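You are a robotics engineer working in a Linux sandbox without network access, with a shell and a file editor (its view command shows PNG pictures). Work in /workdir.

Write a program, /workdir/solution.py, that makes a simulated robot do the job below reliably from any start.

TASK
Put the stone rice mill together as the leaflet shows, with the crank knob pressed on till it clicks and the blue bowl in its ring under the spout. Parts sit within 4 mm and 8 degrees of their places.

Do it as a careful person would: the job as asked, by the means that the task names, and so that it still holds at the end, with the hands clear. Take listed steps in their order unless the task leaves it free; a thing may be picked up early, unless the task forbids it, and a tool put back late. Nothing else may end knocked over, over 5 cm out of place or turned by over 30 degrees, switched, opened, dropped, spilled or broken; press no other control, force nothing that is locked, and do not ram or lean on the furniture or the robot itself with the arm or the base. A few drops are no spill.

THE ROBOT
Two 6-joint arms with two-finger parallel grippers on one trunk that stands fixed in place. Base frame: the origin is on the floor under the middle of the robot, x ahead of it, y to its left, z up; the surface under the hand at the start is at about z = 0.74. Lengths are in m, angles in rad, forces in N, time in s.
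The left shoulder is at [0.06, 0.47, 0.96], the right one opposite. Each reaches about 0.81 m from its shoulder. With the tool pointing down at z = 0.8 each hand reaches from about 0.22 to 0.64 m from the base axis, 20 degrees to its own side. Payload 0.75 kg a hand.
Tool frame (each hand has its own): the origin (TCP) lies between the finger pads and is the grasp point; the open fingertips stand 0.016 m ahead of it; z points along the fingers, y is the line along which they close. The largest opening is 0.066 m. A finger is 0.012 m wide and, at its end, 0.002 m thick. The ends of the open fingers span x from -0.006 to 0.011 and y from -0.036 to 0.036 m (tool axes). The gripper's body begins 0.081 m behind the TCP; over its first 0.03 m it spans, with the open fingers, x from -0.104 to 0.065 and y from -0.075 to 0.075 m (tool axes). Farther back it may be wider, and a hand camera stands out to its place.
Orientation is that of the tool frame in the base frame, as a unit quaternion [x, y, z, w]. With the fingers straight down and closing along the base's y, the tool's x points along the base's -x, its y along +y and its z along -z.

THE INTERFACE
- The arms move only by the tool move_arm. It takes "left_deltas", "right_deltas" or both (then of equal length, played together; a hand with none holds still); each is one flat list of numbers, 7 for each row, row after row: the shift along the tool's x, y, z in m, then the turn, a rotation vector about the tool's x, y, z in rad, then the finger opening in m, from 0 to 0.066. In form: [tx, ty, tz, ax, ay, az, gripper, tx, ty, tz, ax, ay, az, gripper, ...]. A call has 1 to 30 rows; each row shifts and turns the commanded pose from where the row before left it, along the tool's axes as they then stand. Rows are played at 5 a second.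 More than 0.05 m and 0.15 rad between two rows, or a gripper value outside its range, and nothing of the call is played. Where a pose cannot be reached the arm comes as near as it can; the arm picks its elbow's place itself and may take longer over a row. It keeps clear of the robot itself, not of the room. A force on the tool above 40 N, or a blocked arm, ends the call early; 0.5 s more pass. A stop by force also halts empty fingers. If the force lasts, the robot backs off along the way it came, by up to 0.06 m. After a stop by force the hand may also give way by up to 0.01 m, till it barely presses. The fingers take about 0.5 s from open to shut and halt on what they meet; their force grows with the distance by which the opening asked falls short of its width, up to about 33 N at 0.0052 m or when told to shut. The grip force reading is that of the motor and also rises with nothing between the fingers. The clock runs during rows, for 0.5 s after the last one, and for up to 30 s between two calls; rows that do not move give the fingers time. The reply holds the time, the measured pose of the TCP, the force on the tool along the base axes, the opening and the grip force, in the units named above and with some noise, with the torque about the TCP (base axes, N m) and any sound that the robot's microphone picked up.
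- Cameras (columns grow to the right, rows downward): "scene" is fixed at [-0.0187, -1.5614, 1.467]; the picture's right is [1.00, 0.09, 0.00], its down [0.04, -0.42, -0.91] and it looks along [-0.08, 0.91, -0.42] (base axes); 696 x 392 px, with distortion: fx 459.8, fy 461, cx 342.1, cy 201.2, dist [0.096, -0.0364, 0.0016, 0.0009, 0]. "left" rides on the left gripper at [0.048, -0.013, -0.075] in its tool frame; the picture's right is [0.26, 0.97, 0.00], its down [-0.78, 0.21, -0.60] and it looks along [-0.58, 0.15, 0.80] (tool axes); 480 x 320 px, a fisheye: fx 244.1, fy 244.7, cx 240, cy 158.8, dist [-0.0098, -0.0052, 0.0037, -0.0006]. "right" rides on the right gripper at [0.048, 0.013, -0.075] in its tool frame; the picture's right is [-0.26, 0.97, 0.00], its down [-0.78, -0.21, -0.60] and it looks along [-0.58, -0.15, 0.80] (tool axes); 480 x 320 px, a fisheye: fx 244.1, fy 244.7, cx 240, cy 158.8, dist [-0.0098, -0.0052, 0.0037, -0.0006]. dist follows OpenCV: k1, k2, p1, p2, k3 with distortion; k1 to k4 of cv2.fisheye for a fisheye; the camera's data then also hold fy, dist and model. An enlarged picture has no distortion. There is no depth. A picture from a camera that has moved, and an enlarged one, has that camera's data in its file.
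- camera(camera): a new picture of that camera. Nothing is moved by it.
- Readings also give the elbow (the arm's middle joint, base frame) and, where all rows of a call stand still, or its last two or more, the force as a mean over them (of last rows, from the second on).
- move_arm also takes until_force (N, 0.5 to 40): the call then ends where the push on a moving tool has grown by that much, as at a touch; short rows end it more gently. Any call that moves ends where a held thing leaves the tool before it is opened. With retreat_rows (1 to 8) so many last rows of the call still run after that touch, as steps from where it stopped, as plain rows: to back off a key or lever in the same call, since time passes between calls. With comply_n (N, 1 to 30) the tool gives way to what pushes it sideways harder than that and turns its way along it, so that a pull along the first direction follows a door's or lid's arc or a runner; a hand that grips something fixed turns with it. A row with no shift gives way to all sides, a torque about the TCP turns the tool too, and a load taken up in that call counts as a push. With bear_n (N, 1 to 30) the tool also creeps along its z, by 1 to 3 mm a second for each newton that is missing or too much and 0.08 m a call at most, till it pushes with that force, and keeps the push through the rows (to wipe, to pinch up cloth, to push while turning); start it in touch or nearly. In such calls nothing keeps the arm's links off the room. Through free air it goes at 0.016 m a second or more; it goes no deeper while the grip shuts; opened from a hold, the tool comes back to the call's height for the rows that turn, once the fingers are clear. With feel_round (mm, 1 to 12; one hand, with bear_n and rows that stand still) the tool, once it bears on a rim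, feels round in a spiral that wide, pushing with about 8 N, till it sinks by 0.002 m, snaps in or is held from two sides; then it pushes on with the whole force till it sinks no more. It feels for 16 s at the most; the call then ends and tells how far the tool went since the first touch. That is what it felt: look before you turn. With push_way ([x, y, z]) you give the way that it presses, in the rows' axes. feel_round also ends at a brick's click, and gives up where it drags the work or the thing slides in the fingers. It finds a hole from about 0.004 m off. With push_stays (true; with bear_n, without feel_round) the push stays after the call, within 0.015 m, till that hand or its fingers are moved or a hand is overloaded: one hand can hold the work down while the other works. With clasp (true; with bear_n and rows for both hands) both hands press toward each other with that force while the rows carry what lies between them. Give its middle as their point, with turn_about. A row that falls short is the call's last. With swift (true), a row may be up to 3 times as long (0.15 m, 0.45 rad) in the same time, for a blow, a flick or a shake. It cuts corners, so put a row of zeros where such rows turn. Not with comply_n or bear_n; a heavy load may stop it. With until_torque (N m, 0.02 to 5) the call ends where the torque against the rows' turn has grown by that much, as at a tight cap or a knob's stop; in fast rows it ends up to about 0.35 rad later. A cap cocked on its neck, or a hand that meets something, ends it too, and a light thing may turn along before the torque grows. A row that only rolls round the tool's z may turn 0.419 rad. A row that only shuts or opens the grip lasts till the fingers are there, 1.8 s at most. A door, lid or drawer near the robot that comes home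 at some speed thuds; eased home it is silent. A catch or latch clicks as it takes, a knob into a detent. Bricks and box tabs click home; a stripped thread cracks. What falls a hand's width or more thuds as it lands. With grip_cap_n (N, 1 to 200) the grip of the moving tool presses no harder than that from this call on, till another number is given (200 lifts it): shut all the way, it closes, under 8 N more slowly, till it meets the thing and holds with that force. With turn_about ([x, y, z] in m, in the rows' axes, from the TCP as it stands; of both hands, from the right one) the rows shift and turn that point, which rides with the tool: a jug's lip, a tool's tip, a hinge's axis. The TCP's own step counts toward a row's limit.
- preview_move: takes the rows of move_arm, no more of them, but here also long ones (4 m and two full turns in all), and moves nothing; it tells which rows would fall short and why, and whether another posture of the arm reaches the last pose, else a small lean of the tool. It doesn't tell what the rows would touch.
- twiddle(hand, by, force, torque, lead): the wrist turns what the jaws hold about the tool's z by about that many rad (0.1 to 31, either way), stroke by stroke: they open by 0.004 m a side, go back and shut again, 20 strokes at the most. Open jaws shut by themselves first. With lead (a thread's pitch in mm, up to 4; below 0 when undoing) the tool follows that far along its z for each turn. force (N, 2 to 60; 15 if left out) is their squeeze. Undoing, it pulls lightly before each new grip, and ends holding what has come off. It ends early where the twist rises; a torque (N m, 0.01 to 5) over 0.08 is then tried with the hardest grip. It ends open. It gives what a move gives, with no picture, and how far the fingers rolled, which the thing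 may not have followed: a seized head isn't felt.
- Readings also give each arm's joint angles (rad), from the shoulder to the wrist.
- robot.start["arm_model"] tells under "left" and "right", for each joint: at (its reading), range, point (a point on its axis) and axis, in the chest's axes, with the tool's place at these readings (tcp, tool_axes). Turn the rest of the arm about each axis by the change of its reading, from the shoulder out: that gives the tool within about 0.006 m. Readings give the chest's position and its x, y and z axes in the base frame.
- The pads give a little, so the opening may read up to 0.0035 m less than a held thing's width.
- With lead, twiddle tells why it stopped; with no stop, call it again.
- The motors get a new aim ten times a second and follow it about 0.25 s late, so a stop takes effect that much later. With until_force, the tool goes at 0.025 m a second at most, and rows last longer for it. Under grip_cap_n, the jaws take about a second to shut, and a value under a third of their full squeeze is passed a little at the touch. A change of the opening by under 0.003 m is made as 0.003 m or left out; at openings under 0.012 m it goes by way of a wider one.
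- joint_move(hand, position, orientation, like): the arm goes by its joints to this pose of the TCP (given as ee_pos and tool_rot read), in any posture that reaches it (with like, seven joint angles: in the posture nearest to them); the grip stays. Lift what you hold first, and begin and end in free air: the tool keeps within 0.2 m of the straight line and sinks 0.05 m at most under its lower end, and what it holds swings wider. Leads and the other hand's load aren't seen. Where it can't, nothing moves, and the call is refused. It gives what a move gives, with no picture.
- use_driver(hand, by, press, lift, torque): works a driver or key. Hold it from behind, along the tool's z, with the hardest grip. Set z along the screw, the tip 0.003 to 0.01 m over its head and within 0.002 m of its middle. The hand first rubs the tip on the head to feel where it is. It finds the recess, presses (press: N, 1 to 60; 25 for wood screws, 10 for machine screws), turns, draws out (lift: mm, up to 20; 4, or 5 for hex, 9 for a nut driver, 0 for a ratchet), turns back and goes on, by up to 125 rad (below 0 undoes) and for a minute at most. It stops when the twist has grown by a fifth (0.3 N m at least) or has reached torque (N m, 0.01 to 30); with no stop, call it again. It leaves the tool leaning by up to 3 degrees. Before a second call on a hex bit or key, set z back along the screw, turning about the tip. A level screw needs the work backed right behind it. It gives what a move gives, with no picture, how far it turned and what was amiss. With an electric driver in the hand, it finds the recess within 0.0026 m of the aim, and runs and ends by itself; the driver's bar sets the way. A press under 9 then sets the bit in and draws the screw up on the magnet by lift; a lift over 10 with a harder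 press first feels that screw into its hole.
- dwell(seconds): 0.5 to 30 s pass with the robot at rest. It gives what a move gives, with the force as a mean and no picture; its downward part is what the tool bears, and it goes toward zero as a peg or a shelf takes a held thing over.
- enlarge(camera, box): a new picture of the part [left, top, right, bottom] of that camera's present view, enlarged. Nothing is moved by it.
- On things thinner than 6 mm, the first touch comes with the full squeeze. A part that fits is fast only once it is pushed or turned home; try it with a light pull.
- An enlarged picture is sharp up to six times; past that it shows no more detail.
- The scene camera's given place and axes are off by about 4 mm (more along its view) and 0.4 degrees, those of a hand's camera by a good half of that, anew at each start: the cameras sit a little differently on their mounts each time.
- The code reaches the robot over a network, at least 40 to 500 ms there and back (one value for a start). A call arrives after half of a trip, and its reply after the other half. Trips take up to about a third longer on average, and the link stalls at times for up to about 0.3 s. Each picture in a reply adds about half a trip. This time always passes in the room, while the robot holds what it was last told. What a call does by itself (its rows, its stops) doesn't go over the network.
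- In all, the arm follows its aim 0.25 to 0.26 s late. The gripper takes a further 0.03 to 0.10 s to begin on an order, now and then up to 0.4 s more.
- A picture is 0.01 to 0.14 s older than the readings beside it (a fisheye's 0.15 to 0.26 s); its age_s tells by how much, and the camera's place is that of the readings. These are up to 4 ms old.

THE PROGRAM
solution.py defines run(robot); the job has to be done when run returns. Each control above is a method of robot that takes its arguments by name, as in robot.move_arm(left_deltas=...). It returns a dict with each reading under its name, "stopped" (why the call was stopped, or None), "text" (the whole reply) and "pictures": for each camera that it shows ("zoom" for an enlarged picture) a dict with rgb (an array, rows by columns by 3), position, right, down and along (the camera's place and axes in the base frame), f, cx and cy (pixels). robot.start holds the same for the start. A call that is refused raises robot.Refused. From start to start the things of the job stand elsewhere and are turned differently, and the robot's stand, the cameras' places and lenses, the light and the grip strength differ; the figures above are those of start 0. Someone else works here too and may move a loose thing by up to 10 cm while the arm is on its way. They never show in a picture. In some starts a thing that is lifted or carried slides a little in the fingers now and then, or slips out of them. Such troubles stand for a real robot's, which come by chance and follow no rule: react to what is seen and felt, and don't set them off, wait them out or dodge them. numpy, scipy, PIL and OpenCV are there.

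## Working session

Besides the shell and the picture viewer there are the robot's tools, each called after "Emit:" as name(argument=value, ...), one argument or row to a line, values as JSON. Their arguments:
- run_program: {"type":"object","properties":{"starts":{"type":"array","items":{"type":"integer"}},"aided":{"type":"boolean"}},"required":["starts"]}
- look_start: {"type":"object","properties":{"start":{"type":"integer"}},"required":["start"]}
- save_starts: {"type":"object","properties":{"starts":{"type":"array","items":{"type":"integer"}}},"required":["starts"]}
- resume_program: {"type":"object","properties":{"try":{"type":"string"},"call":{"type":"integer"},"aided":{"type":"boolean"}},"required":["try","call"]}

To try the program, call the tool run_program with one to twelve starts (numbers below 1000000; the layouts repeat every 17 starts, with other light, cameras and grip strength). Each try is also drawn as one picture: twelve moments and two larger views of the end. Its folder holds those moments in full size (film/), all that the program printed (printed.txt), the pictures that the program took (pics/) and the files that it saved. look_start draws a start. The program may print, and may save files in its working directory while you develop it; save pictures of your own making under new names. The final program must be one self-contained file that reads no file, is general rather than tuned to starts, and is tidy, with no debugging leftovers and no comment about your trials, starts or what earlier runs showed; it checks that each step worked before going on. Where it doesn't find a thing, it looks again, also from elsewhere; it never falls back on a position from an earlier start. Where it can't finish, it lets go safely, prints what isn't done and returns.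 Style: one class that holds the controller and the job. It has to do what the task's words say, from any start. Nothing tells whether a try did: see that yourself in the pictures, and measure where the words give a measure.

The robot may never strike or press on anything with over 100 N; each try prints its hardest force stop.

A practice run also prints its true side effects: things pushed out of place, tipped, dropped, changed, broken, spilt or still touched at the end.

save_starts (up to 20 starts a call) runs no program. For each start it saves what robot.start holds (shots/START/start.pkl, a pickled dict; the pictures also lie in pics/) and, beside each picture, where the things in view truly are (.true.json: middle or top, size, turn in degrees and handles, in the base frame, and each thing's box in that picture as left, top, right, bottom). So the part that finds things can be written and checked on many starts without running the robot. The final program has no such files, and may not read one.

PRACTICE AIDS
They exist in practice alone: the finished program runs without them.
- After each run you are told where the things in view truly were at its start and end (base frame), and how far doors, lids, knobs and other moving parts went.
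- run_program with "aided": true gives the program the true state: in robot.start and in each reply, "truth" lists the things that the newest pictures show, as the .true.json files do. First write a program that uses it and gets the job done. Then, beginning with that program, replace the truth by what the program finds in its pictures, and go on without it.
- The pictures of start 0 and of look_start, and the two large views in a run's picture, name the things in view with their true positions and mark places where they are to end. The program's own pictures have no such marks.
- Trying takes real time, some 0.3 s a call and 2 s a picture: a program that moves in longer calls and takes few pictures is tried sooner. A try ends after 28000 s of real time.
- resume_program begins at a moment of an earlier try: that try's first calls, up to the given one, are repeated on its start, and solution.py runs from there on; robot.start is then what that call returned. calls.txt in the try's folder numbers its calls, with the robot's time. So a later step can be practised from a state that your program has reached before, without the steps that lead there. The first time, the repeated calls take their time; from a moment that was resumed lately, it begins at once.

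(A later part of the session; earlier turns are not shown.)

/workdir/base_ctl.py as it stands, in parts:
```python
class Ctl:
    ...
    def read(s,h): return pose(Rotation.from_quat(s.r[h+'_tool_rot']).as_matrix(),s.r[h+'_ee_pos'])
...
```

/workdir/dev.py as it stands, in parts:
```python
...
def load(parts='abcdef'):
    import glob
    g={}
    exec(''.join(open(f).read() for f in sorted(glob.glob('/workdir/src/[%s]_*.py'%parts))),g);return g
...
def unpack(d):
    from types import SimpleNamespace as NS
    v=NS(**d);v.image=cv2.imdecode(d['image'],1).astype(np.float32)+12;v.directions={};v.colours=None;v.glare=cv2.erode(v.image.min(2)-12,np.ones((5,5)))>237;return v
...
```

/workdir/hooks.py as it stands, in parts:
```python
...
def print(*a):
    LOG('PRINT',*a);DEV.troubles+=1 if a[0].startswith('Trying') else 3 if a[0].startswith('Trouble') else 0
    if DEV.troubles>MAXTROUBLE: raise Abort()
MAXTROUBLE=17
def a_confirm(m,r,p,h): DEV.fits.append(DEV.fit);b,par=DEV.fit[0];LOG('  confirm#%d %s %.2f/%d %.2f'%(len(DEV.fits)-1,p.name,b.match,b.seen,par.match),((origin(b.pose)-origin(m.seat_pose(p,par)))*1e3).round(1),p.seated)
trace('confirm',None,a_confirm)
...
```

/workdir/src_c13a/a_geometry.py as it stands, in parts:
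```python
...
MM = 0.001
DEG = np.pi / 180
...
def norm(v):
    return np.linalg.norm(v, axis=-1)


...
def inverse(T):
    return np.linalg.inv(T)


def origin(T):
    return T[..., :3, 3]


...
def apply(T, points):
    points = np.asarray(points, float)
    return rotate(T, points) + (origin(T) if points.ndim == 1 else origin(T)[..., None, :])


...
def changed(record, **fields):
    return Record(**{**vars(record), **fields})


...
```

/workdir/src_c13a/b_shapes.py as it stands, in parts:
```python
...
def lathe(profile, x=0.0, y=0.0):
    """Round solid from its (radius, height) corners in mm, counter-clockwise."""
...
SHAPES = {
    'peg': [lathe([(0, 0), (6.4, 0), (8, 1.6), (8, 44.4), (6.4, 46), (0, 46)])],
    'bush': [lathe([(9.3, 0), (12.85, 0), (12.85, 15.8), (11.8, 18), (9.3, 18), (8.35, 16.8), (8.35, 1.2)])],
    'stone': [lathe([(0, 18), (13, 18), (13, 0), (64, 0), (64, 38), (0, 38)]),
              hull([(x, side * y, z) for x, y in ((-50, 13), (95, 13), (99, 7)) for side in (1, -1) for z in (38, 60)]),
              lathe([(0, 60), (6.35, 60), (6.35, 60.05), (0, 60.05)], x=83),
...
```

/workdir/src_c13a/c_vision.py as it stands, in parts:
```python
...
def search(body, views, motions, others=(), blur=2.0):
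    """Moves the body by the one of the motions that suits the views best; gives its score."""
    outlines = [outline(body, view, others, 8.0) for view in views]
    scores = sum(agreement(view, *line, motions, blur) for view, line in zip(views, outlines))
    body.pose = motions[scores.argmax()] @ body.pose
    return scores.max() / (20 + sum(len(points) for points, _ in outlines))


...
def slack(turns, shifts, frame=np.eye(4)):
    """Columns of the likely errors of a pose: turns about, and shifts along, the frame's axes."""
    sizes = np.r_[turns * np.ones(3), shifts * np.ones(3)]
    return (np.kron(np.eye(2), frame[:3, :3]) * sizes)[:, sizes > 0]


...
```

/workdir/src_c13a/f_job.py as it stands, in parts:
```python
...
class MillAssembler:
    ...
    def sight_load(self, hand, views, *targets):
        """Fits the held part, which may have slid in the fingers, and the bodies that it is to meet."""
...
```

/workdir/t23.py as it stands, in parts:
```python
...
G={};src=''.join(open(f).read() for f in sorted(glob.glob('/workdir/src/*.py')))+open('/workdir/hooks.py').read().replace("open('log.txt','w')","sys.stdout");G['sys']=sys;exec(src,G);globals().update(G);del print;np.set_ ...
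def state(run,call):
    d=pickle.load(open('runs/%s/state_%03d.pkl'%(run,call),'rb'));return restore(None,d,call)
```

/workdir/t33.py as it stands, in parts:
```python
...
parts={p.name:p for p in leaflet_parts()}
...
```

View /tmp/a.png

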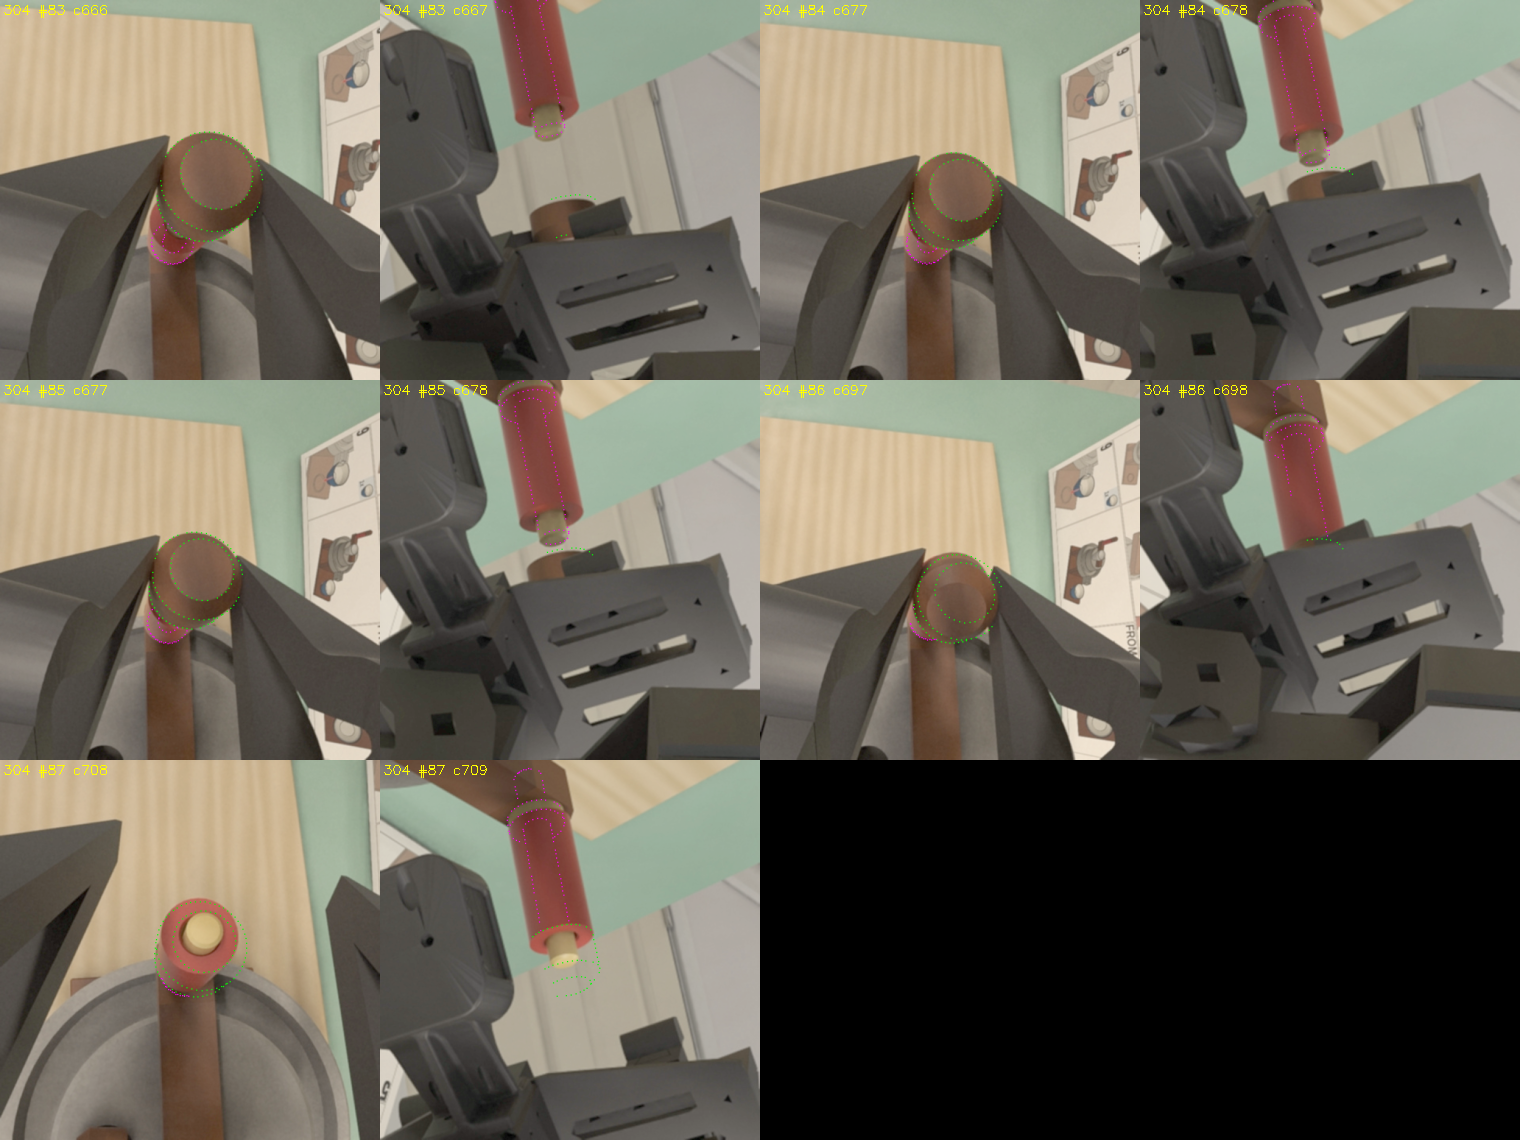

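```bash
cd /workdir; export OMP_NUM_THREADS=1; cat > t70.py <<'E'
import glob,re,sys,numpy as np
rows=[]
for f in sorted(glob.glob('runs/0[4-6]*_start*/log.txt')):
    if int(f[5:8])<44: continue
    L=open(f).read().split('\n')
    for i,l in enumerate(L):
        if l.startswith('  bear') and ' -2 N' in l:
            j=i-1
            if 'load#' not in L[j]: continue
            k=j
            while not L[k].startswith(' insert'): k-=1
            seg=L[k:j+1]
            w=[s for s in seg if 'watch' in s][0].split()[1:]
            loads=[s for s in seg if 'load#' in s]
            def P(s):
                m=re.search(r'#(\d+) c\d+ knob ([\d.]+) slid \[(.*?)\] \[(.*?)\] tilt ([\d.]+) \| tgt ([\d.]+)/(\d+) \[(.*?)\] rel \[(.*?)\]',s)
                f=lambda t:np.array(t.split(),float)
                return dict(id=int(m[1]),m=float(m[2]),slid=f(m[3]),rot=f(m[4]),tilt=float(m[5]),tm=float(m[6]),ts=int(m[7]),off=f(m[8]),rel=f(m[9]))
            p=[P(s) for s in loads]
            e=i
            while L[e].startswith('  bear'): e+=1
            rows.append((f[5:-8],w,len(p),sum('wiggle' in s for s in seg),p[-2],p[-1],L[e-1].endswith('True')))
print(len(rows))
for n,w,c,wg,a,b,ok in rows:
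    if c>3 or b['m']<0.78 or np.hypot(*b['rel'][:2])>1.8 or b['tilt']>3 or wg>1 or np.hypot(*a['off'][:2])>3:
        print(n,w,c,'wg',wg,'pre',a['id'],a['m'],'%.2f/%d'%(a['tm'],a['ts']),a['off'],'| post',b['m'],'slid',b['slid'],'tilt',b['tilt'],'rel',b['rel'],ok)
print('post match pct',np.percentile([r[5]['m'] for r in rows],[1,5,25,50]),'wiggles',np.bincount([r[3] for r in rows]),'clicked',np.mean([r[6] for r in rows]))
print('watch',np.unique([r[1][1] if r[1][0]=='2' else '0' for r in rows],return_counts=True))
E
python3 t70.py | cut -c1-200
```

```text
117
044_start154 ['2', '0.24'] 3 wg 0 pre 67 0.89 0.77/68 [-0.4  0.5  1.8] | post 0.9 slid [ 0.1 -0.  -0.1] tilt 0.8 rel [ 0.9 -1.7 -7.6] False
045_start158 ['2', '0.24'] 5 wg 0 pre 93 0.88 0.67/84 [ 0.7 -1.1  1.2] | post 0.87 slid [-0.1 -0.2 -0.4] tilt 0.5 rel [ 0.1 -0.2 -8.9] False
045_start172 ['2', '0.37'] 3 wg 0 pre 76 0.86 0.85/63 [0.4 0.5 0.1] | post 0.83 slid [0.  0.1 0.1] tilt 0.9 rel [ 1.9 -1.1 -6.3] False
045_start175 ['2', '0.24'] 4 wg 0 pre 81 0.77 0.79/49 [-1.4  0.5 -1.3] | post 0.73 slid [ 0.   0.  -0.4] tilt 1.5 rel [ 2.4 -2.3 -6.1] False
045_start176 ['2', '0.30'] 3 wg 2 pre 114 0.87 0.86/60 [ 1.3 -0.3 -1.2] | post 0.86 slid [-0.1  0.  -0. ] tilt 0.6 rel [-0.3 -1.3 -6. ] False
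045_start185 ['2', '0.52'] 3 wg 0 pre 91 0.91 0.84/29 [ 0.1 -1.   0.3] | post 0.88 slid [-0.1 -0.   0.1] tilt 0.7 rel [ 1.6  1.3 -7.5] False
046_start188 ['2', '0.24'] 3 wg 0 pre 71 0.89 0.80/83 [ 0.7 -0.1 -0.4] | post 0.88 slid [ 0.2 -0.1  0. ] tilt 0.6 rel [ 1.2 -1.5 -6.3] False
046_start190 ['2', '0.24'] 4 wg 0 pre 104 0.87 0.69/83 [ 0.5 -0.4  1.8] | post 0.87 slid [-0.2 -0.2 -0.3] tilt 0.6 rel [ 0.5 -1.1 -7. ] False
046_start193 ['2', '0.30'] 3 wg 3 pre 122 0.89 0.87/48 [ 2.7 -1.  -1.4] | post 0.88 slid [ 0.3  0.1 -0.2] tilt 0.5 rel [ 1.1 -0.4 -7.4] False
046_start196 ['2', '0.24'] 4 wg 0 pre 87 0.86 0.83/49 [ 2.1 -2.3 -1.1] | post 0.87 slid [-0.1  0.1  0.1] tilt 1.0 rel [ 1.   0.4 -7.1] False
047_start220 ['2', '0.24'] 3 wg 2 pre 75 0.91 0.84/72 [-0.1  0.3 -0. ] | post 0.91 slid [ 0.1 -0.1  0.1] tilt 0.6 rel [ 0.8 -0.1 -6.8] False
054_start242 ['2', '0.30'] 3 wg 0 pre 84 0.85 0.76/61 [ 0.5 -0.6  1.8] | post 0.83 slid [ 0.1 -0.  -0.2] tilt 0.4 rel [ 1.5 -1.2 -8.8] False
054_start244 ['2', '0.30'] 3 wg 0 pre 83 0.88 0.85/53 [ 2.6 -1.5 -1.2] | post 0.88 slid [0. 0. 0.] tilt 0.6 rel [ 0.7 -0.2 -7. ] False
054_start249 ['2', '0.24'] 3 wg 0 pre 118 0.89 0.85/67 [ 0.5  0.6 -0.1] | post 0.88 slid [0.  0.2 0.1] tilt 0.7 rel [ 2.3 -0.7 -6.5] False
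054_start253 ['2', '0.52'] 3 wg 0 pre 88 0.85 0.88/17 [-0.8 -1.4  0.3] | post 0.82 slid [ 0.1 -0.1 -0.2] tilt 0.4 rel [ 1.9  0.4 -7.7] False
062_start261 ['2', '0.30'] 3 wg 0 pre 112 0.88 0.86/51 [ 2.8 -1.3 -0.7] | post 0.89 slid [-0. -0. -0.] tilt 0.8 rel [ 0.7  0.3 -7.1] False
062_start5074 ['2', '0.24'] 3 wg 0 pre 87 0.91 0.86/64 [ 0.5  0.6 -0.5] | post 0.88 slid [-0.1 -0.1 -0.1] tilt 0.6 rel [ 1.9 -0.7 -5.4] False
063_start265 ['2', '0.24'] 3 wg 2 pre 72 0.88 0.76/68 [ 0.1 -0.2  0. ] | post 0.87 slid [ 0.1 -0.1 -0.1] tilt 1.0 rel [ 0.6 -1.  -6.8] False
063_start270 ['2', '0.52'] 3 wg 0 pre 87 0.9 0.79/35 [-1.  -1.4  0.8] | post 0.91 slid [ 0.2 -0.  -0.2] tilt 0.3 rel [ 1.3  1.7 -6.1] False
064_start278 ['2', '0.30'] 3 wg 0 pre 147 0.89 0.79/61 [-0.3 -0.2  0.4] | post 0.88 slid [-0.1  0.1  0. ] tilt 0.6 rel [ 1.8 -0.1 -6.6] False
064_start281 ['2', '0.24'] 3 wg 2 pre 83 0.88 0.88/44 [ 0.7 -2.5 -0.7] | post 0.87 slid [-0.1  0.  -0.1] tilt 0.3 rel [ 0.6  0.4 -7.5] False
064_start283 ['2', '0.24'] 3 wg 0 pre 87 0.88 0.89/62 [0.  0.2 0.2] | post 0.9 slid [-0.1  0.1 -0.2] tilt 0.5 rel [ 1.5 -1.9 -5.9] False
065_start285 ['2', '0.30'] 4 wg 0 pre 85 0.86 0.68/74 [-1.3  1.1  0.5] | post 0.84 slid [ 0.2 -0.1 -0.1] tilt 0.9 rel [ 0.4  0.4 -6.7] False
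065_start287 ['2', '0.52'] 3 wg 0 pre 90 0.84 0.90/21 [ 0.7 -2.6  0.6] | post 0.86 slid [-0.1  0.   0.1] tilt 0.1 rel [-0.4  2.3 -8.6] False
065_start294 ['2', '0.24'] 3 wg 0 pre 102 0.9 0.78/81 [ 0.2 -0.7  1.9] | post 0.88 slid [ 0.3 -0.  -0.3] tilt 0.7 rel [ 1.8 -1.3 -8.2] False
065_start304 ['2', '0.52'] 4 wg 3 pre 85 0.89 0.74/65 [-2.1 -4.4  2.2] | post 0.62 slid [-0.6  0.3 -4.8] tilt 3.6 rel [ 0.7 -3.4 -6. ] False
post match pct [0.7444 0.838  0.86   0.88  ] wiggles [106   5   4   2] clicked 0.0
watch (array(['0.24', '0.25', '0.29', '0.30', '0.31', '0.37', '0.38', '0.52'],
      dtype='<U4'), array([61,  7,  3, 24,  2, 12,  1,  7]))
```

```bash
cd /workdir; cat src/c_vision.py; grep -n "def leaflet_parts" -A48 src/b_shapes.py
```

```text
# ------------------------------------------------------------------ vision

def project(view, points):
    local = apply(inverse(view.pose), points)
    return view.centre + view.focal * local[..., :2] / np.maximum(local[..., 2:], 1e-3)


def rays(view, pixels):
    return rotate(view.pose, np.c_[(pixels - view.centre) / view.focal, np.ones(len(pixels))])


def in_picture(view, pixels, border=4):
    return ((pixels > border) & (pixels < np.array(view.image.shape[1::-1]) - 1 - border)).all(-1)


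def pixel_size(view, point):
    return norm(point - origin(view.pose)) / view.focal[0]


def middle_of(body):
    return apply(body.pose, body.shape[0].middle)


def outline(body, view, others=(), spacing=5.0):
    """Points and tangents of the body's edges that the view shows, some pixels apart."""
    eye = origin(view.pose)
    step = spacing * pixel_size(view, middle_of(body))
    pieces = [piece for solid in body.shape for piece in solid_rim(solid, apply(inverse(body.pose), eye), step)]
    points, tangents, normals = (rotate(body.pose, np.concatenate(column)) for column in zip(*pieces))
    points = points + origin(body.pose)
    lengths = np.cumsum(norm(np.cross(tangents, unit(points - eye))))  # thins out foreshortened edges
    seen = np.flatnonzero((np.diff(lengths.astype(int), prepend=0) > 0) & in_picture(view, project(view, points), -60))
    for blocker in (body, *others, *view.blockers):
        starts = points[seen] + 0.3 * MM * normals[seen]
        seen = seen[hit(blocker, starts, eye - starts) > 1]
    return points[seen], tangents[seen]


def edge_directions(view, blur):
    """Picture of the edges' directions, as the cosine and sine of twice their angle."""
    if blur not in view.directions:
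        log = np.log(view.image)
        dx, dy = cv2.Sobel(log, -1, 1, 0) / 8, cv2.Sobel(log, -1, 0, 1) / 8
        power = (dx ** 2 + dy ** 2).sum(2) + 0.03 ** 2
        field = np.dstack([(dy ** 2 - dx ** 2).sum(2) / power, -2 * (dx * dy).sum(2) / power])
        view.directions[blur] = cv2.GaussianBlur(field, (0, 0), blur) * (1 + blur) / 2
    return view.directions[blur]


def agreement(view, points, tangents, motions, blur):
    """For each motion, how well the moved outline runs along the picture's edges."""
    field, scores = edge_directions(view, blur), []
    for chunk in np.array_split(motions, 1 + len(motions) * len(points) // 200000):
        pixels = project(view, apply(chunk, points))
        dx, dy = np.moveaxis(unit(project(view, apply(chunk, points + 0.1 * MM * tangents)) - pixels), -1, 0)
        shown = in_picture(view, pixels)
        column, row = np.moveaxis(np.where(shown[..., None], pixels + 0.5, 0).astype(int), -1, 0)
        found = field[row, column]
        scores.append((shown * (found[..., 0] * (dx ** 2 - dy ** 2) + found[..., 1] * 2 * dx * dy)).sum(1))
    return np.concatenate(scores)


def search(body, views, motions, others=(), blur=2.0):
    """Moves the body by the one of the motions that suits the views best; gives its score."""
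    outlines = [outline(body, view, others, 8.0) for view in views]
    scores = sum(agreement(view, *line, motions, blur) for view, line in zip(views, outlines))
    body.pose = motions[scores.argmax()] @ body.pose
    return scores.max() / (20 + sum(len(points) for points, _ in outlines))


def nearby_edges(view, pixels, normals, reach):
    """Offsets and contrasts of the three strongest edges along each normal."""
    offsets = np.arange(-reach - 1, reach + 1.01, 0.5)
    lines = (pixels[:, None] + offsets[:, None] * normals[:, None]).astype(np.float32)
    aside = (normals[:, None, ::-1] * [1, -1]).astype(np.float32)
    colours = sum(cv2.remap(view.image, lines + gap * aside, None, cv2.INTER_LINEAR,
                            borderMode=cv2.BORDER_REPLICATE) for gap in (-1.5, 0, 1.5))
    slope = norm(colours[:, 2:] - colours[:, :-2])
    peaks = np.where((slope[:, 1:-1] > slope[:, :-2]) & (slope[:, 1:-1] >= slope[:, 2:]), slope[:, 1:-1], 0)
    line, best = np.arange(len(pixels))[:, None], np.argsort(-peaks, 1)[:, :3]
    a, b, c = (slope[line, best + i] for i in range(3))
    return (offsets[best + 2] + 0.25 * np.clip((a - c) / (a - 2 * b + c - 1e-9), -1, 1),
            peaks[line, best] / colours[line, best + 2].mean(2))


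def slack(turns, shifts, frame=np.eye(4)):
    """Columns of the likely errors of a pose: turns about, and shifts along, the frame's axes."""
    sizes = np.r_[turns * np.ones(3), shifts * np.ones(3)]
    return (np.kron(np.eye(2), frame[:3, :3]) * sizes)[:, sizes > 0]


def fit(loose, views, others=(), view_slack=slack(0.15 * DEG, 0.4 * MM)):
    """Fits bodies, given with their slack, to the edges in the views, which give a little too.

    Each body is left with its new pose, the share of its outline that lies on an edge
    (match), the number of outline points in view (seen) and the error left (doubt).
    """
    bodies = [body for body, _ in loose]
    views = [changed(view) for view in views]
    items = bodies + views
    bases = [basis for _, basis in loose] + [view_slack] * len(views)
    pivots = [middle_of(body) for body in bodies] + [origin(view.pose) for view in views]
    first = [item.pose for item in items]
    ends = np.cumsum([0] + [basis.shape[1] for basis in bases])
    state = np.zeros(ends[-1])
    for reach, spread in ((8, 3.0), (5, 1.5), (3, 0.8), (3, 0.7)):
        rows, found, owners = [np.zeros((0, len(state)))], [np.zeros((2, 0, 3))], [np.zeros(0)]
        for (b, body), (v, view) in product(enumerate(bodies), enumerate(views, len(bodies))):
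            points, tangents = outline(body, view, [*others, *(rest for rest in bodies if rest is not body)])
            shown = in_picture(view, project(view, points))
            if not shown.any():
                continue
            points, tangents = points[shown], tangents[shown]
            pixels = project(view, points)
            normals = unit(project(view, points + 0.1 * MM * tangents) - pixels)[:, ::-1] * [1, -1]
            pull = np.stack([((project(view, points + 1e-5 * axis) - pixels) * normals).sum(1) / 1e-5
                             for axis in (X, Y, Z)], 1)
            row = np.zeros((len(points), len(state)))
            for i, sign in ((b, 1), (v, -1)):
                row[:, ends[i]:ends[i + 1]] = sign * np.c_[np.cross(points - pivots[i], pull), pull] @ bases[i]
            rows.append(row)
            found.append(nearby_edges(view, pixels, normals, reach))
            owners.append(np.full(len(points), b))
        rows, owners, (offsets, contrasts) = np.concatenate(rows), np.concatenate(owners), np.concatenate(found, 1)
        step = np.zeros(len(state))
        for _ in range(8):
            likely = np.minimum(contrasts / 0.08, 1) ** 2 * np.exp(-((offsets - (rows @ step)[:, None]) / spread) ** 2 / 2)
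            total = likely.sum(1) + 1e-9
            weights = total / (total + 0.08)
            weighted = rows.T * weights / (2 * spread) ** 2
            information = weighted @ rows + np.eye(len(state))
            step = np.linalg.solve(information, weighted @ ((likely * offsets).sum(1) / total) - state)
        state += step
        for i, item in enumerate(items):
            item.pose = twist(bases[i] @ state[ends[i]:ends[i + 1]], pivots[i]) @ first[i]
    covariance = np.linalg.inv(information)
    for b, body in enumerate(bodies):
        body.seen = int((owners == b).sum())
        body.match = weights[owners == b].sum() / max(1, body.seen)
        body.doubt = bases[b] @ covariance[ends[b]:ends[b + 1], ends[b]:ends[b + 1]] @ bases[b].T
221:def leaflet_parts():
222-    """The loose parts in the order of the leaflet."""
223-    return [new_part('peg', ['rosewood'], [0, 90], holds((0, 0, 38), 16, (0, 3, 6, 11)), 'mill', (0, 0, 112), 24, True),
224-            new_part('bush', ['bronze'], [0, 90, 180], holds((0, 0, 11), 25.7, (3, 6, 9, 13)), 'peg', (0, 0, 46), 22),
225-            new_part('stone', ['rosewood', 'grey'], [0], holds((3, 0, 54), 26, (3, 6, 9)), 'mill', (0, 0, 130), 18,
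226-                     weight=12.5),
227-            new_part('pin', ['bamboo'], [0, 95.4], holds((0, 0, 50), 11.8), 'stone', (83, 0, 60), 20),
228-            new_part('grip', ['red'], [0, 90], holds((0, 0, 36), 26.8), 'pin', (0, 0, 91), 64, True),
229-            new_part('knob', ['rosewood'], [0, 90, 180], holds((0, 0, 9), 27, (4, 7, 10)), 'pin', (0, 0, 91), 7),
230-            new_part('hopper', ['grey'], [0, 73.5, 180], holds((0, 0, 61), 57, (-4, 0, 5)), 'stone', (0, 38, 38), 14,
231-                     mirrors=True),
232-            new_part('bowl', ['grey', 'blue'], [0], holds((0, 42.3, 36), 3, (6, 9), (12, 20)), 'mill', (170, 0, 15.5), 4,
233-                     has_play=True, lead_ins=((25, 0, 0), (12, 48, 0), (12, -48, 0), (-10, 72, 0), (-10, -72, 0)))]
```

```bash
cd /workdir; cat t23.py | head -30; cat fv.py | head -40; sed -n 1,125p src/b_shapes.py
```

```text
from dev import *
import glob
G={};src=''.join(open(f).read() for f in sorted(glob.glob('/workdir/src/*.py')))+open('/workdir/hooks.py').read().replace("open('log.txt','w')","sys.stdout");G['sys']=sys;exec(src,G);globals().update(G);del print;np.set_printoptions(precision=3)
def state(run,call):
    d=pickle.load(open('runs/%s/state_%03d.pkl'%(run,call),'rb'));return restore(None,d,call)
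# python3 fv.py RUN id id ... [RUN id ...] : draws logged fits; vN = raw view of call N
from dev import *
G=load('abcde');globals().update(G);ims=[];L=[];size=400;cols=4
for a in sys.argv[1:]:
    if '=' in a: exec(a);continue
    if 'start' in a: D=pickle.load(open('runs/%s/data.pkl'%a,'rb'));V={v['call']:v for v in D['views']};run=a[9:];continue
    bodies,calls=([],[int(a[1:])]) if a[0]=='v' else D['fits'][int(a)]
    B=[Record(shape=SHAPES.get(b.name,MILL),pose=b.pose) for b in bodies]
    for c in calls: ims.append(draw(G,unpack(V[c]),B,S=1.3,spacing=6,gamma=.6));L.append('%s #%s c%d'%(run,a,c))
montage(ims,'/tmp/a.png',min(cols,len(ims)),(size,size),L)


# ------------------------------------------------------------------ shapes

def lathe(profile, x=0.0, y=0.0):
    """Round solid from its (radius, height) corners in mm, counter-clockwise."""
    corners = np.array(profile, float) * MM
    sides = np.roll(corners, -1, 0) - corners
    at = np.array([x, y, 0]) * MM
    middle = (corners[:, 1].min() + corners[:, 1].max()) / 2
    return Record(round=True, at=at, corners=corners, sides=sides, normals=unit(sides[:, ::-1] * [1, -1]),
                  middle=at + middle * Z, radius=norm(corners - [0, middle]).max())


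def hull(corners):
    """Convex solid from its corners in mm."""
    corners = np.array(corners, float) * MM
    mesh = ConvexHull(corners)
    edges = [(*corners[np.intersect1d(mesh.simplices[a], mesh.simplices[b])], *mesh.equations[[a, b], :3])
             for a, row in enumerate(mesh.neighbors) for b in row
             if a < b and mesh.equations[a, :3] @ mesh.equations[b, :3] < 0.95]
    middle = (corners.min(0) + corners.max(0)) / 2
    return Record(round=False, planes=np.unique(mesh.equations.round(7), axis=0), edges=edges,
                  faces=corners[mesh.simplices], middle=middle, radius=norm(corners - middle).max())


def block(xs, ys, zs):
    return hull(list(product(xs, ys, zs)))


def finger(side, opening):
    """One finger in the tool frame, as two stacked solids."""
    sections = [((-3.5, 7.5), 2, 16.5), ((-17, 28), 31, -54), ((-17, 28), 31, -80)]
    rings = [[(x, side * (opening / MM / 2 + 0.7 + y), z) for x in xs for y in (0, thick)] for xs, thick, z in sections]
    return [hull(rings[0] + rings[1]), hull(rings[1] + rings[2])]


def solid_rim(solid, eye, step):
    """Points, tangents and outward normals along the edges of a solid that face the eye."""
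    pieces = []

    def add_line(start, end, normal):
        count = max(1, int(norm(end - start) / step))
        along = (np.arange(count)[:, None] + 0.5) / count
        pieces.append((start + along * (end - start), unit(end - start) + 0 * along, unit(normal) + 0 * along))

    if not solid.round:
        for start, end, a, b in solid.edges:
            if max(a @ (eye - start), b @ (eye - start)) > 0:
                add_line(start, end, a + b)
        return pieces
    eye = eye - solid.at
    reach, bearing = norm(eye[:2]) + 1e-9, heading(eye)
    for i, (r, z) in enumerate(solid.corners):
        before, after = solid.normals[i - 1], solid.normals[i]
        if r > 0:
            count = max(12, int(2 * np.pi * r / step))
            angle = (np.arange(count) + 0.37 * i) * 2 * np.pi / count
            a, b = (n[0] * (reach * np.cos(angle - bearing) - r) + n[1] * (eye[2] - z) > 0 for n in (before, after))
            angle = angle[(a != b) | (a & b & (before @ after < 0.9))]
            out, mean = np.c_[np.cos(angle), np.sin(angle), 0 * angle], unit(before + after)
            pieces.append((solid.at + r * out + z * Z, out @ np.array([Y, -X, Z]), mean[0] * out + mean[1] * Z))
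        grazing = (after[0] * r + after[1] * (z - eye[2])) / (after[0] * reach) if after[0] > 0.02 else 1
        if abs(grazing) < 1:
            for angle in bearing + np.arccos(grazing) * np.array([1, -1]):
                plane = np.array([[np.cos(angle), np.sin(angle), 0], Z])
                start = solid.at + solid.corners[i] @ plane
                add_line(start, start + solid.sides[i] @ plane, after @ plane)
    return pieces


def solid_hit(solid, starts, ways):
    """Least t > 0 at which each ray start + t * way meets the solid."""
    with np.errstate(all='ignore'):
        if not solid.round:
            closing = ways @ solid.planes[:, :3].T + 1e-12
            t = -(starts @ solid.planes[:, :3].T + solid.planes[:, 3]) / closing
            enter, leave = np.where(closing < 0, t, 0).max(1), np.where(closing > 0, t, np.inf).min(1)
            return np.where(leave > np.maximum(enter, 0), np.maximum(enter, 0), np.inf)
        (r, z), (dr, dz) = solid.corners.T, solid.sides.T
        (px, py, pz), (wx, wy, wz) = (starts - solid.at).T[..., None], ways.T[..., None]
        flat, slope = abs(dz) < 1e-6, dr / dz
        level = r + slope * (pz - z)
        a, b = wx ** 2 + wy ** 2 - (slope * wz) ** 2, px * wx + py * wy - level * slope * wz
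        root = np.sqrt(b ** 2 - a * (px ** 2 + py ** 2 - level ** 2))
        t = np.where(flat, (z - pz) / wz, np.array([-b - root, -b + root]) / a)
        along = np.where(flat, (np.hypot(px + t * wx, py + t * wy) - r) / dr, (pz + t * wz - z) / dz)
        return np.where((t > 0) & (along >= 0) & (along <= 1) & (2 * r + dr > 0), t, np.inf).min((0, 2))


def solid_distance(solid, points):
    """Distance of each point from the solid, below zero inside it."""
    if not solid.round:
        return (points @ solid.planes[:, :3].T + solid.planes[:, 3]).max(1)
    local = points - solid.at
    r, z = norm(local[:, :2])[:, None] - solid.corners[:, 0], local[:, 2:] - solid.corners[:, 1]
    dr, dz = solid.sides.T
    along = np.clip((r * dr + z * dz) / (dr ** 2 + dz ** 2), 0, 1)
    crossings = ((z > 0) != (z > dz)) & ((z * dr - r * dz) * dz > 0)
    return np.hypot(r - along * dr, z - along * dz).min(1) * np.where(crossings.sum(1) % 2, -1, 1)


def hit(body, starts, ways):
    """Least t > 0 at which each ray start + t * way, in the base frame, meets the body."""
    back = inverse(body.pose)
    starts, ways = apply(back, starts + 0 * ways), rotate(back, ways)
    t = np.full(len(ways), np.inf)
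    for solid in body.shape:
        near = norm(np.cross(solid.middle - starts, unit(ways))) < solid.radius
        if near.any():
            t[near] = np.minimum(t[near], solid_hit(solid, starts[near], ways[near]))
    return t


def distance(bodies, points, limit):
    """Distance of each point from the nearest of the bodies, up to the limit."""
    flat = points.reshape(-1, 3)
    least = np.full(len(flat), limit)
    for body in bodies:
        local = apply(inverse(body.pose), flat)
        for solid in body.shape:
            offset = local - solid.middle
            near = np.flatnonzero(np.einsum('ij,ij->i', offset, offset) < (solid.radius + limit) ** 2)
            if len(near):
                least[near] = np.minimum(least[near], solid_distance(solid, local[near]))
```

```bash
cd /workdir; sed -n 125,220p src/b_shapes.py; grep -n "def unpack" -A8 dev.py; cat ed.py
```

```text
                least[near] = np.minimum(least[near], solid_distance(solid, local[near]))
    return least.reshape(points.shape[:-1])


def skin(shape, step):
    """Points spread over the surface of a shape."""
    points = []
    for solid in shape:
        if not solid.round:
            points += [np.linspace(a, b, int(norm(b - a) / step) + 2) for a, b, _, _ in solid.edges]
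            for a, b, c in solid.faces:
                shares = grid(*(np.linspace(0, 1, int(norm(end - a) / step) + 2) for end in (b, c)))
                points.append(a + shares[shares.sum(1) <= 1] @ [b - a, c - a])
            continue
        for corner, side in zip(solid.corners, solid.sides):
            for r, z in corner + np.arange(0, 1, step / norm(side))[:, None] * side:
                angle = np.linspace(0, 2 * np.pi, max(8, int(2 * np.pi * r / step)), endpoint=False)
                points.append(solid.at + np.c_[r * np.cos(angle), r * np.sin(angle), z + 0 * angle])
    points = np.concatenate(points)
    return points[np.unique((points / step).round(), axis=0, return_index=True)[1]]


# The mill's frame lies on the board under the pivot, with x toward the spout.
BASIN = lathe([(0, 71), (91, 71), (100, 79), (100, 111.5), (91, 111.5), (88, 98), (64, 98), (64, 112),
               (9.25, 112), (8.25, 111), (8.25, 88), (0, 88)])
MILL = [BASIN, block((-105, 220), (-75, 75), (0, 11)),
        lathe([(31, 11), (34, 11), (34, 15.5), (31, 15.5)], x=170),
        block((96, 137), (-22, 22), (84, 95)), block((96, 135), (13, 22), (95, 108)),
        block((96, 135), (-22, -13), (95, 108)),
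        block((45, 66), (-68, 68), (11, 71)), block((-66, -45), (-68, 68), (11, 71))]
# The board's frame lies in the middle of its top, with x toward the end that has the three holders.
HOLDERS = [lathe([(bore, 0), (radius, 0), (radius, height), (bore, height)], x, y)
           for x, y, bore, radius, height in ((350, 110, 13.5, 24, 12), (360, 0, 6.5, 17, 14), (270, -110, 9.2, 19, 12))]
BOARD = [block((-420, 420), (-180, 180), (-12, 0)), *HOLDERS]
BOARD_WITH_MARGIN = [block((-423, 423), (-183, 183), (-12, 0)), *HOLDERS]
LEAFLET = [hull([(x, y, z) for x in (-520, 70) for y, z in ((215, -12), (450, -12), (330, 280), (450, 280))])]
GRIPPER_BODY = [block((-20, 26), (-74, 74), (-105, -78)), block((-106, -35), (-25, 25), (-135, -88)),
                block((26, 65), (-28, 28), (-95, -70)), block((-35, 35), (-32, 32), (-160, -105))]
STAND = [block((-300, 215), (-620, 620), (600, 772)), block((-300, -60), (-120, 120), (765, 1700))] + [
    lathe([(0, 765), (100, 765), (100, 870), (55, 870), (55, 1000), (0, 1000)], 60, y) for y in (-470, 470)]

# Each part's frame lies in the middle of its underside, with z up as it sits in the mill.
SHAPES = {
    'peg': [lathe([(0, 0), (6.4, 0), (8, 1.6), (8, 44.4), (6.4, 46), (0, 46)])],
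    'bush': [lathe([(9.3, 0), (12.85, 0), (12.85, 15.8), (11.8, 18), (9.3, 18), (8.35, 16.8), (8.35, 1.2)])],
    'stone': [lathe([(0, 18), (13, 18), (13, 0), (64, 0), (64, 38), (0, 38)]),
              hull([(x, side * y, z) for x, y in ((-50, 13), (95, 13), (99, 7)) for side in (1, -1) for z in (38, 60)]),
              lathe([(0, 60), (6.35, 60), (6.35, 60.05), (0, 60.05)], x=83),
              lathe([(0, 38), (13, 38), (13, 38.05), (0, 38.05)], y=38)],
    'pin': [lathe([(0, 0), (4.8, 0), (6, 1.2), (6, 22), (11.9, 22), (11.9, 27), (5.9, 27), (5.9, 91), (0, 91)])],
    'grip': [lathe([(7.35, 0), (13.4, 0), (13.4, 55), (7.35, 55), (6.6, 54), (6.6, 1)])],
    'knob': [lathe([(0, 10), (6.25, 10), (6.25, 0), (13.5, 0), (13.5, 16), (9, 21), (0, 21)])],
    'hopper': [lathe([(11.4, 0), (12.6, 0), (12.6, 16), (17.1, 16), (29, 55.5), (29, 66), (28, 66), (28, 55.5), (11.4, 16)])],
    'bowl': [lathe([(0, 0), (25.5, 0), (31, 7), (36.3, 14), (41, 23), (43, 33), (45.1, 42.5), (42.4, 42.5), (40.2, 33),
                    (38.1, 23), (33, 15), (27, 9), (20, 6), (0, 5)])],
}


def resting_pose(shape, tilt):
    """Pose of a shape that rests on z = 0 with its axis tilted, its middle over the origin."""
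    r, z = shape[0].corners.T
    middle = apply(spin(Y, tilt), shape[0].middle)
    return shift([-middle[0], 0, -(z * np.cos(tilt) - r * np.sin(tilt)).min()]) @ spin(Y, tilt)


def holds(point, width, depths=(0, 6, 11), leans=(0,)):
    """Ways to hold a part at a point (mm): from both sides, at any tilt about the closing line, deep or shallow."""
    side, tilt, depth, lean = grid([1, -1] if any(point[:2]) else [1], np.arange(-175, 181, 5) * DEG, depths, leans).T
    x, y, z = np.array(point) * MM
    anchor = shift(np.c_[x + 0 * side, y * side, z + 0 * side]) @ spin(X, -lean * DEG * side)
    facing = spin(Z, np.pi * (side < 0) * (y == 0))
    return Record(poses=anchor @ facing @ spin(Y, np.pi - tilt) @ shift(-2 * MM * X - np.outer(depth, Z) * MM),
                  costs=0.04 * (depth - depths[0]), width=width * MM)


def new_part(name, colours, tilts, grasps, parent, mouth, depth, either_way_up=False, weight=0.0, has_play=False,
             mirrors=False, lead_ins=((0, 0, 0),)):
    """A part, with the colours that mark it, the tilts at which it can rest and the ways to hold it.

    It goes into or onto its parent at the mouth, a point in the parent's frame, by the depth (mm). It comes down
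    beside the mouth by a lead-in if something is overhead. A weight (N) is given where it bends the arm. A part
    that mirrors its surroundings need not show its own colour.
    """
    shape = SHAPES[name]
    turns = spin(Z, np.arange(0, 360, 15 if len(shape) == 1 else 360) * DEG)
    flipped = twist(np.r_[np.pi * Y, 0, 0, 0], shape[0].middle) @ turns
    look_alikes = [turns[0], flipped[0]] if name in ('bush', 'knob') else [turns[0]]  # from afar
    return Record(name=name, shape=shape, colours=colours, grasps=grasps, either_way_up=either_way_up, weight=weight,
                  parent=parent, mouth=np.array(mouth) * MM, depth=depth * MM, lead_ins=np.array(lead_ins) * MM,
                  has_play=has_play, mirrors=mirrors, round=len(shape) == 1,
                  rests=[resting_pose(shape, tilt * DEG) for tilt in tilts],
                  likenesses=np.concatenate([turns, flipped]) if either_way_up else turns, look_alikes=look_alikes,
                  radius=max(norm(solid.middle - shape[0].middle) + solid.radius for solid in shape),
                  skin=skin(shape, shape[0].radius / 5), pose=None, score=0.0, in_hand=None, seated=False)


18:def unpack(d):
19-    from types import SimpleNamespace as NS
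20-    v=NS(**d);v.image=cv2.imdecode(d['image'],1).astype(np.float32)+12;v.directions={};v.colours=None;v.glare=cv2.erode(v.image.min(2)-12,np.ones((5,5)))>237;return v
21-def datasets():
22-    import glob
23-    return {int(p.split('start')[1].split('/')[0]):p for p in sorted(glob.glob('/workdir/runs/00[89]_*/data.pkl'))}
24-def truth(start):
25-    from truth_dev import TRUTH
26-    return {t['name']:t for t in TRUTH[start%17]}
# helper for editing src files
class F:
    def __init__(s,p): s.p='/workdir/'+p;s.t=open(s.p).read()
    def rep(s,a,b,n=1):
        assert s.t.count(a)>=1,('missing',a);assert n!=1 or s.t.count(a)==1,('many',a);s.t=s.t.replace(a,b);return s
    def cut(s,a,b,new):
        assert s.t.count(a)==1,('count',s.t.count(a),a);i=s.t.index(a);j=s.t.index(b,i) if b else len(s.t);s.t=s.t[:i]+new+s.t[j:];return s
    def save(s): open(s.p,'w').write(s.t)
A,B,C,D,E,J=(F('src/'+n) for n in('a_geometry.py','b_shapes.py','c_vision.py','d_finding.py','e_planning.py','f_job.py'));H=F('hooks.py')
def save():
    for f in(A,B,C,D,E,J,H): f.save()
```

```bash
cd /workdir; export OMP_NUM_THREADS=1; cat > t71.py <<'E'
from t23 import *
import re
G['LOG']=lambda *a:None
CRANK=[*SHAPES['pin'],lathe(SHAPES['grip'][0].corners/MM+[0,27])]
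out=[]
for f in sorted(glob.glob('runs/0[4-6]*_start*/log.txt')):
    if int(f[5:8])<int(sys.argv[1]): continue
    L=open(f).read().split('\n');run=f[5:-8]
    if not os.path.exists('runs/%s/data.pkl'%run): continue
    for i,l in enumerate(L):
        if l.startswith('  bear') and ' -2 N' in l and 'load#' in L[i-1]:
            k=i
            while not L[k].startswith(' insert'): k-=1
            s=k
            while not L[s].startswith('SNAP'): s-=1
            seg=L[k:i];ids={}
            for x in seg:
                m_=re.search(r'load#(\d+) c(\d+)',x)
                if m_: ids.setdefault(int(m_[2]),int(m_[1]))
            ids=list(ids.values());w=[x for x in seg if 'watch' in x][0].split()[-1]
            conf=[int(re.search(r'#(\d+)',x)[1]) for x in L[i:] if 'confirm#' in x][0]
            try: m=state(run,int(L[s].split()[1]))
            except Exception as e: continue
            D=pickle.load(open('runs/%s/data.pkl'%run,'rb'));V={v['call']:v for v in D['views']}
            knob,pin,grip=(m.parts[n] for n in('knob','pin','grip'));m.held['left']=knob
            post=origin(D['fits'][ids[-1]][0][0].pose);cf=origin(D['fits'][conf][0][0].pose);res=[]
            for shape in(pin.shape,CRANK):
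                gp=grip.pose
                if shape is CRANK: grip.pose=None
                target=changed(pin,shape=shape,source=pin,slack=slack([1.2*DEG,1.2*DEG,1*DEG],1*MM));r=[]
                for id in ids[:2]:
                    bodies,calls=D['fits'][id];views=[unpack(V[c]) for c in calls]
                    knob.in_hand=inverse(views[0].tool)@bodies[0].pose
                    seen,=m.sight_load('left',views,target);target.pose=seen.pose
                    r.append((apply(seen.pose,knob.mouth)+0*(origin(knob.pose)-origin(bodies[0].pose)),seen.match,seen.seen))
                res.append(r);grip.pose=gp
            e=lambda p,q:(p-q)[:2]*1e3
            row=[norm(e(r[1][0],q)) for q in(post,cf) for r in res]+[norm(e(r[1][0],r[0][0])) for r in res]+[r[1][1] for r in res]+[r[1][2] for r in res]
            out.append(row)
            if max(row[:4])>2.2 or w=='0.52' or row[7]<.72: print(run,w,np.round(row,2),e(res[1][1][0],res[0][1][0]).round(1),flush=True)
out=np.array(out);print(len(out),'old/new vs post, vs confirm, step, match, seen');print(np.percentile(out,[5,50,90,100],axis=0).round(2))
E
timeout 560 python3 t71.py 51 2>&1 | cut -c1-170
```

```text
051_start224 0.24 [  1.95   2.69   0.68   1.44   0.04   0.22   0.91   0.81  53.   273.  ] [-0.5  0.6]
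051_start234 0.30 [  0.39   0.53   0.23   0.55   0.12   0.05   0.78   0.68  82.   275.  ] [-0.3 -0.2]
054_start242 0.30 [  2.54   3.05   0.6    1.08   0.3    0.09   0.77   0.82  60.   252.  ] [-0.2  0.6]
054_start243 0.24 [  0.23   0.79   2.78   2.28   0.86   0.1    0.72   0.8   51.   241.  ] [-0.5 -0.3]
054_start253 0.52 [  2.11   1.86   1.3    0.64   0.73   0.19   0.74   0.87  22.   126.  ] [0.3 0.6]
062_start261 0.30 [  0.66   0.31   0.75   0.54   0.51   0.5    0.83   0.68  50.   233.  ] [0.3 0.2]
063_start270 0.52 [  0.55   0.83   0.6    1.08   0.81   0.15   0.85   0.84  39.   146.  ] [-0.4 -0.4]
065_start287 0.52 [  1.05   1.19   1.16   1.45   0.75   0.22   0.82   0.83  23.   141.  ] [-0.8  1.5]
065_start294 0.24 [  1.73   1.66   2.41   2.6    1.29   0.44   0.76   0.81  83.   261.  ] [0.2 0.1]
065_start304 0.52 [  8.1    9.09   6.47   7.44   0.3    0.39   0.77   0.82  64.   159.  ] [0.1 1. ]
71 old/new vs post, vs confirm, step, match, seen
[[  0.35   0.25   0.12   0.24   0.06   0.07   0.74   0.77  39.5  177.5 ]
 [  0.66   0.74   0.44   0.65   0.24   0.21   0.84   0.81  62.   260.  ]
 [  1.73   1.58   1.3    1.42   0.75   0.43   0.88   0.84  70.   273.  ]
 [  8.1    9.09   6.47   7.44   1.31   0.59   0.91   0.87  83.   278.  ]]
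```

```bash
cd /workdir; sed -n 1,199p src/d_finding.py | sed -n '/^def colour_spots/,/^def spot_mill/p' | head -130
```

```text
def colour_spots(view, part, known, height, scale):
    """Points at a height where the part's colour stands out over that share of its size, the likeliest first."""
    hidden = cv2.dilate(silhouette(view, [*known, *view.blockers]) * 1.0, np.ones((7, 7))) > 0
    mask = cv2.morphologyEx((coloured(view, part.colours[:1]) & ~hidden).astype(np.float32), cv2.MORPH_OPEN,
                            np.ones((2, 2)))
    size = scale * part.shape[0].radius / pixel_size(view, on_level(view, np.array(mask.shape[::-1]) / 2, height))
    response = cv2.GaussianBlur(mask, (0, 0), size) - cv2.GaussianBlur(mask, (0, 0), 2 * size)
    peaks = (response >= cv2.dilate(response, np.ones((int(3 * size) | 1,) * 2))) & (response > 0.035)
    return [on_level(view, pixel, height) for pixel in np.argwhere(peaks)[np.argsort(-response[peaks]), ::-1]]


def share_in_view(body, view, others):
    """How much of the body's outline the view shows."""
    shown = in_picture(view, project(view, outline(body, view, others)[0])).sum()
    return shown / max(1, len(outline(body, changed(view, blockers=[]))[0]))


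def rate(body, view, others):
    """How well the view bears the body out at its pose, from 0 to about 1.

    Its outline should run along edges, and its colours should fill the outline and end there.
    """
    points, tangents = outline(body, view, others)
    cells, whole = (np.unique((project(view, line) / 5).round(), axis=0, return_index=True)[1]
                    for line in (points, outline(body, changed(view, blockers=[]))[0]))
    edges = agreement(view, points[cells], tangents[cells], np.eye(4)[None], 1.0)[0] / max(len(cells), 0.75 * len(whole), 1)
    eye, middle = origin(view.pose), middle_of(body)
    pixels = project(view, middle) + grid(*[span(1.25, 0.04)] * 2) * body.radius / pixel_size(view, middle)
    pixels = pixels[in_picture(view, pixels, 0)]
    if not len(pixels):
        return 0.0
    ways = rays(view, pixels)
    own, rest = hit(body, eye, ways), np.min([hit(b, eye, ways) for b in (*others, *view.blockers)], axis=0)
    column, row = (pixels + 0.5).astype(int).T
    marked, inside = coloured(view, body.colours)[row, column], own < rest
    around = np.isinf(own) & (eye[2] + np.minimum(rest, 9) * ways[:, 2] < apply(body.pose, body.skin)[:, 2].min() + 3 * MM)
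    filled = (marked & inside).sum() / max(inside.sum(), 0.6 * np.isfinite(own).sum(), 1)
    spilt = (marked & around).sum() / max(around.sum(), 0.5 * np.isinf(own).sum(), 1)
    return edges * min(1.0, filled / 0.75 + 0.6 * body.mirrors) * np.clip(1.15 - spilt, 0.5, 1.0)


def rest_slack(body):
    """How far a part that rests on something may be off: one that lies or is large may also seem aslant."""
    turns = [0, 4, 5] if abs(body.pose[2, 2]) < 0.7 else [0, 0, 0] if body.round else [1, 1, 5]
    return slack(np.array(turns) * DEG, np.array([5, 5, 2 if any(turns) else 0.7]) * MM,
                 spin(Z, heading(body.pose[:3, 2])))


def settle(body, views, others, reach):
    """Refines the pose of a resting part that is known to within reach, and scores it."""
    size = pixel_size(views[-1], middle_of(body))
    turns = span(8 * DEG, 2 * size / body.radius) if rest_slack(body)[2].any() else [0]
    step = max(2 * size, reach / 12)
    search(body, views, twist(grid([0], [0], turns, span(reach, step), span(reach, step), [0]), middle_of(body)),
           others, blur=2.0 if step < 3 * size else 4.0)
    fit([(body, rest_slack(body))], views, others)
    likelihood = 1.0 if body.pose[2, 2] > 0.7 else 0.9  # most parts stand upright
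    body.score = likelihood * (body.match / 0.83) ** 3 * np.mean([rate(body, view, others) for view in views])


def settled(part, view, others, reach):
    """A resting part with its pose refined, either way up if the two look alike."""
    bodies = [changed(part, pose=part.pose @ flip) for flip in part.look_alikes]
    for body in bodies:
        settle(body, [view], others, reach)
    return max(bodies, key=lambda body: body.score)


def nearest_likeness(part, pose):
    """The one of the part's equal poses that is turned most like the given one."""
    return min(part.pose @ part.likenesses, key=lambda likeness: norm(gap(likeness, pose)[:3]))


def rests_at(part, pose):
    """Whether the part is near enough to the pose for a hold that was planned there."""
    return (norm(middle_of(part) - apply(pose, part.shape[0].middle)) < 12 * MM
            and norm(gap(nearest_likeness(part, pose), pose)[:3]) < 13 * DEG)


def supported(place, bodies):
    """Whether the place lies on a top face of one of the bodies."""
    below, above = distance(bodies, place + np.outer([-1 * MM, 6 * MM], Z), 0.01)
    return below < 3 * MM < above


def identify(part, view, point, others, levels):
    """The part's best resting pose near the ray through the point, on a top face at one of the levels."""
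    pixel, guesses = project(view, point), {}
    for (kind, rest), level in product(enumerate(part.rests), levels):
        rise = apply(rest, part.shape[0].middle)[2]
        place = on_level(view, pixel, level + rise) - rise * Z
        if not any(supported(place + aside, others) for aside in part.radius * np.array([0 * X, X, -X, Y, -Y])):
            continue
        turned = abs(rest[2, 2]) < 0.7 or not part.round
        steps = span(0.9 * part.shape[0].radius, 5 * pixel_size(view, place))
        for yaw in np.arange(0, 180 if part.either_way_up else 360, 15) * DEG if turned else [0.0]:
            body = changed(part, pose=shift(place) @ spin(Z, yaw) @ rest)
            score = search(body, [view], shift(grid(steps, steps, [0])), blur=4.0)
            guesses.setdefault((kind, level), []).append((score, body))
    best = changed(part, score=0.0)
    for scored in guesses.values():
        for _, body in sorted(scored, key=lambda guess: -guess[0])[:3]:
            body = settled(body, view, others, 8 * pixel_size(view, point))
            rests = abs(distance(others, apply(body.pose, part.skin), 0.01).min()) < 5 * MM
            body.score *= 1.0 if rests else 0.5
            best = max(best, body, key=lambda b: b.score)
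    return best
```

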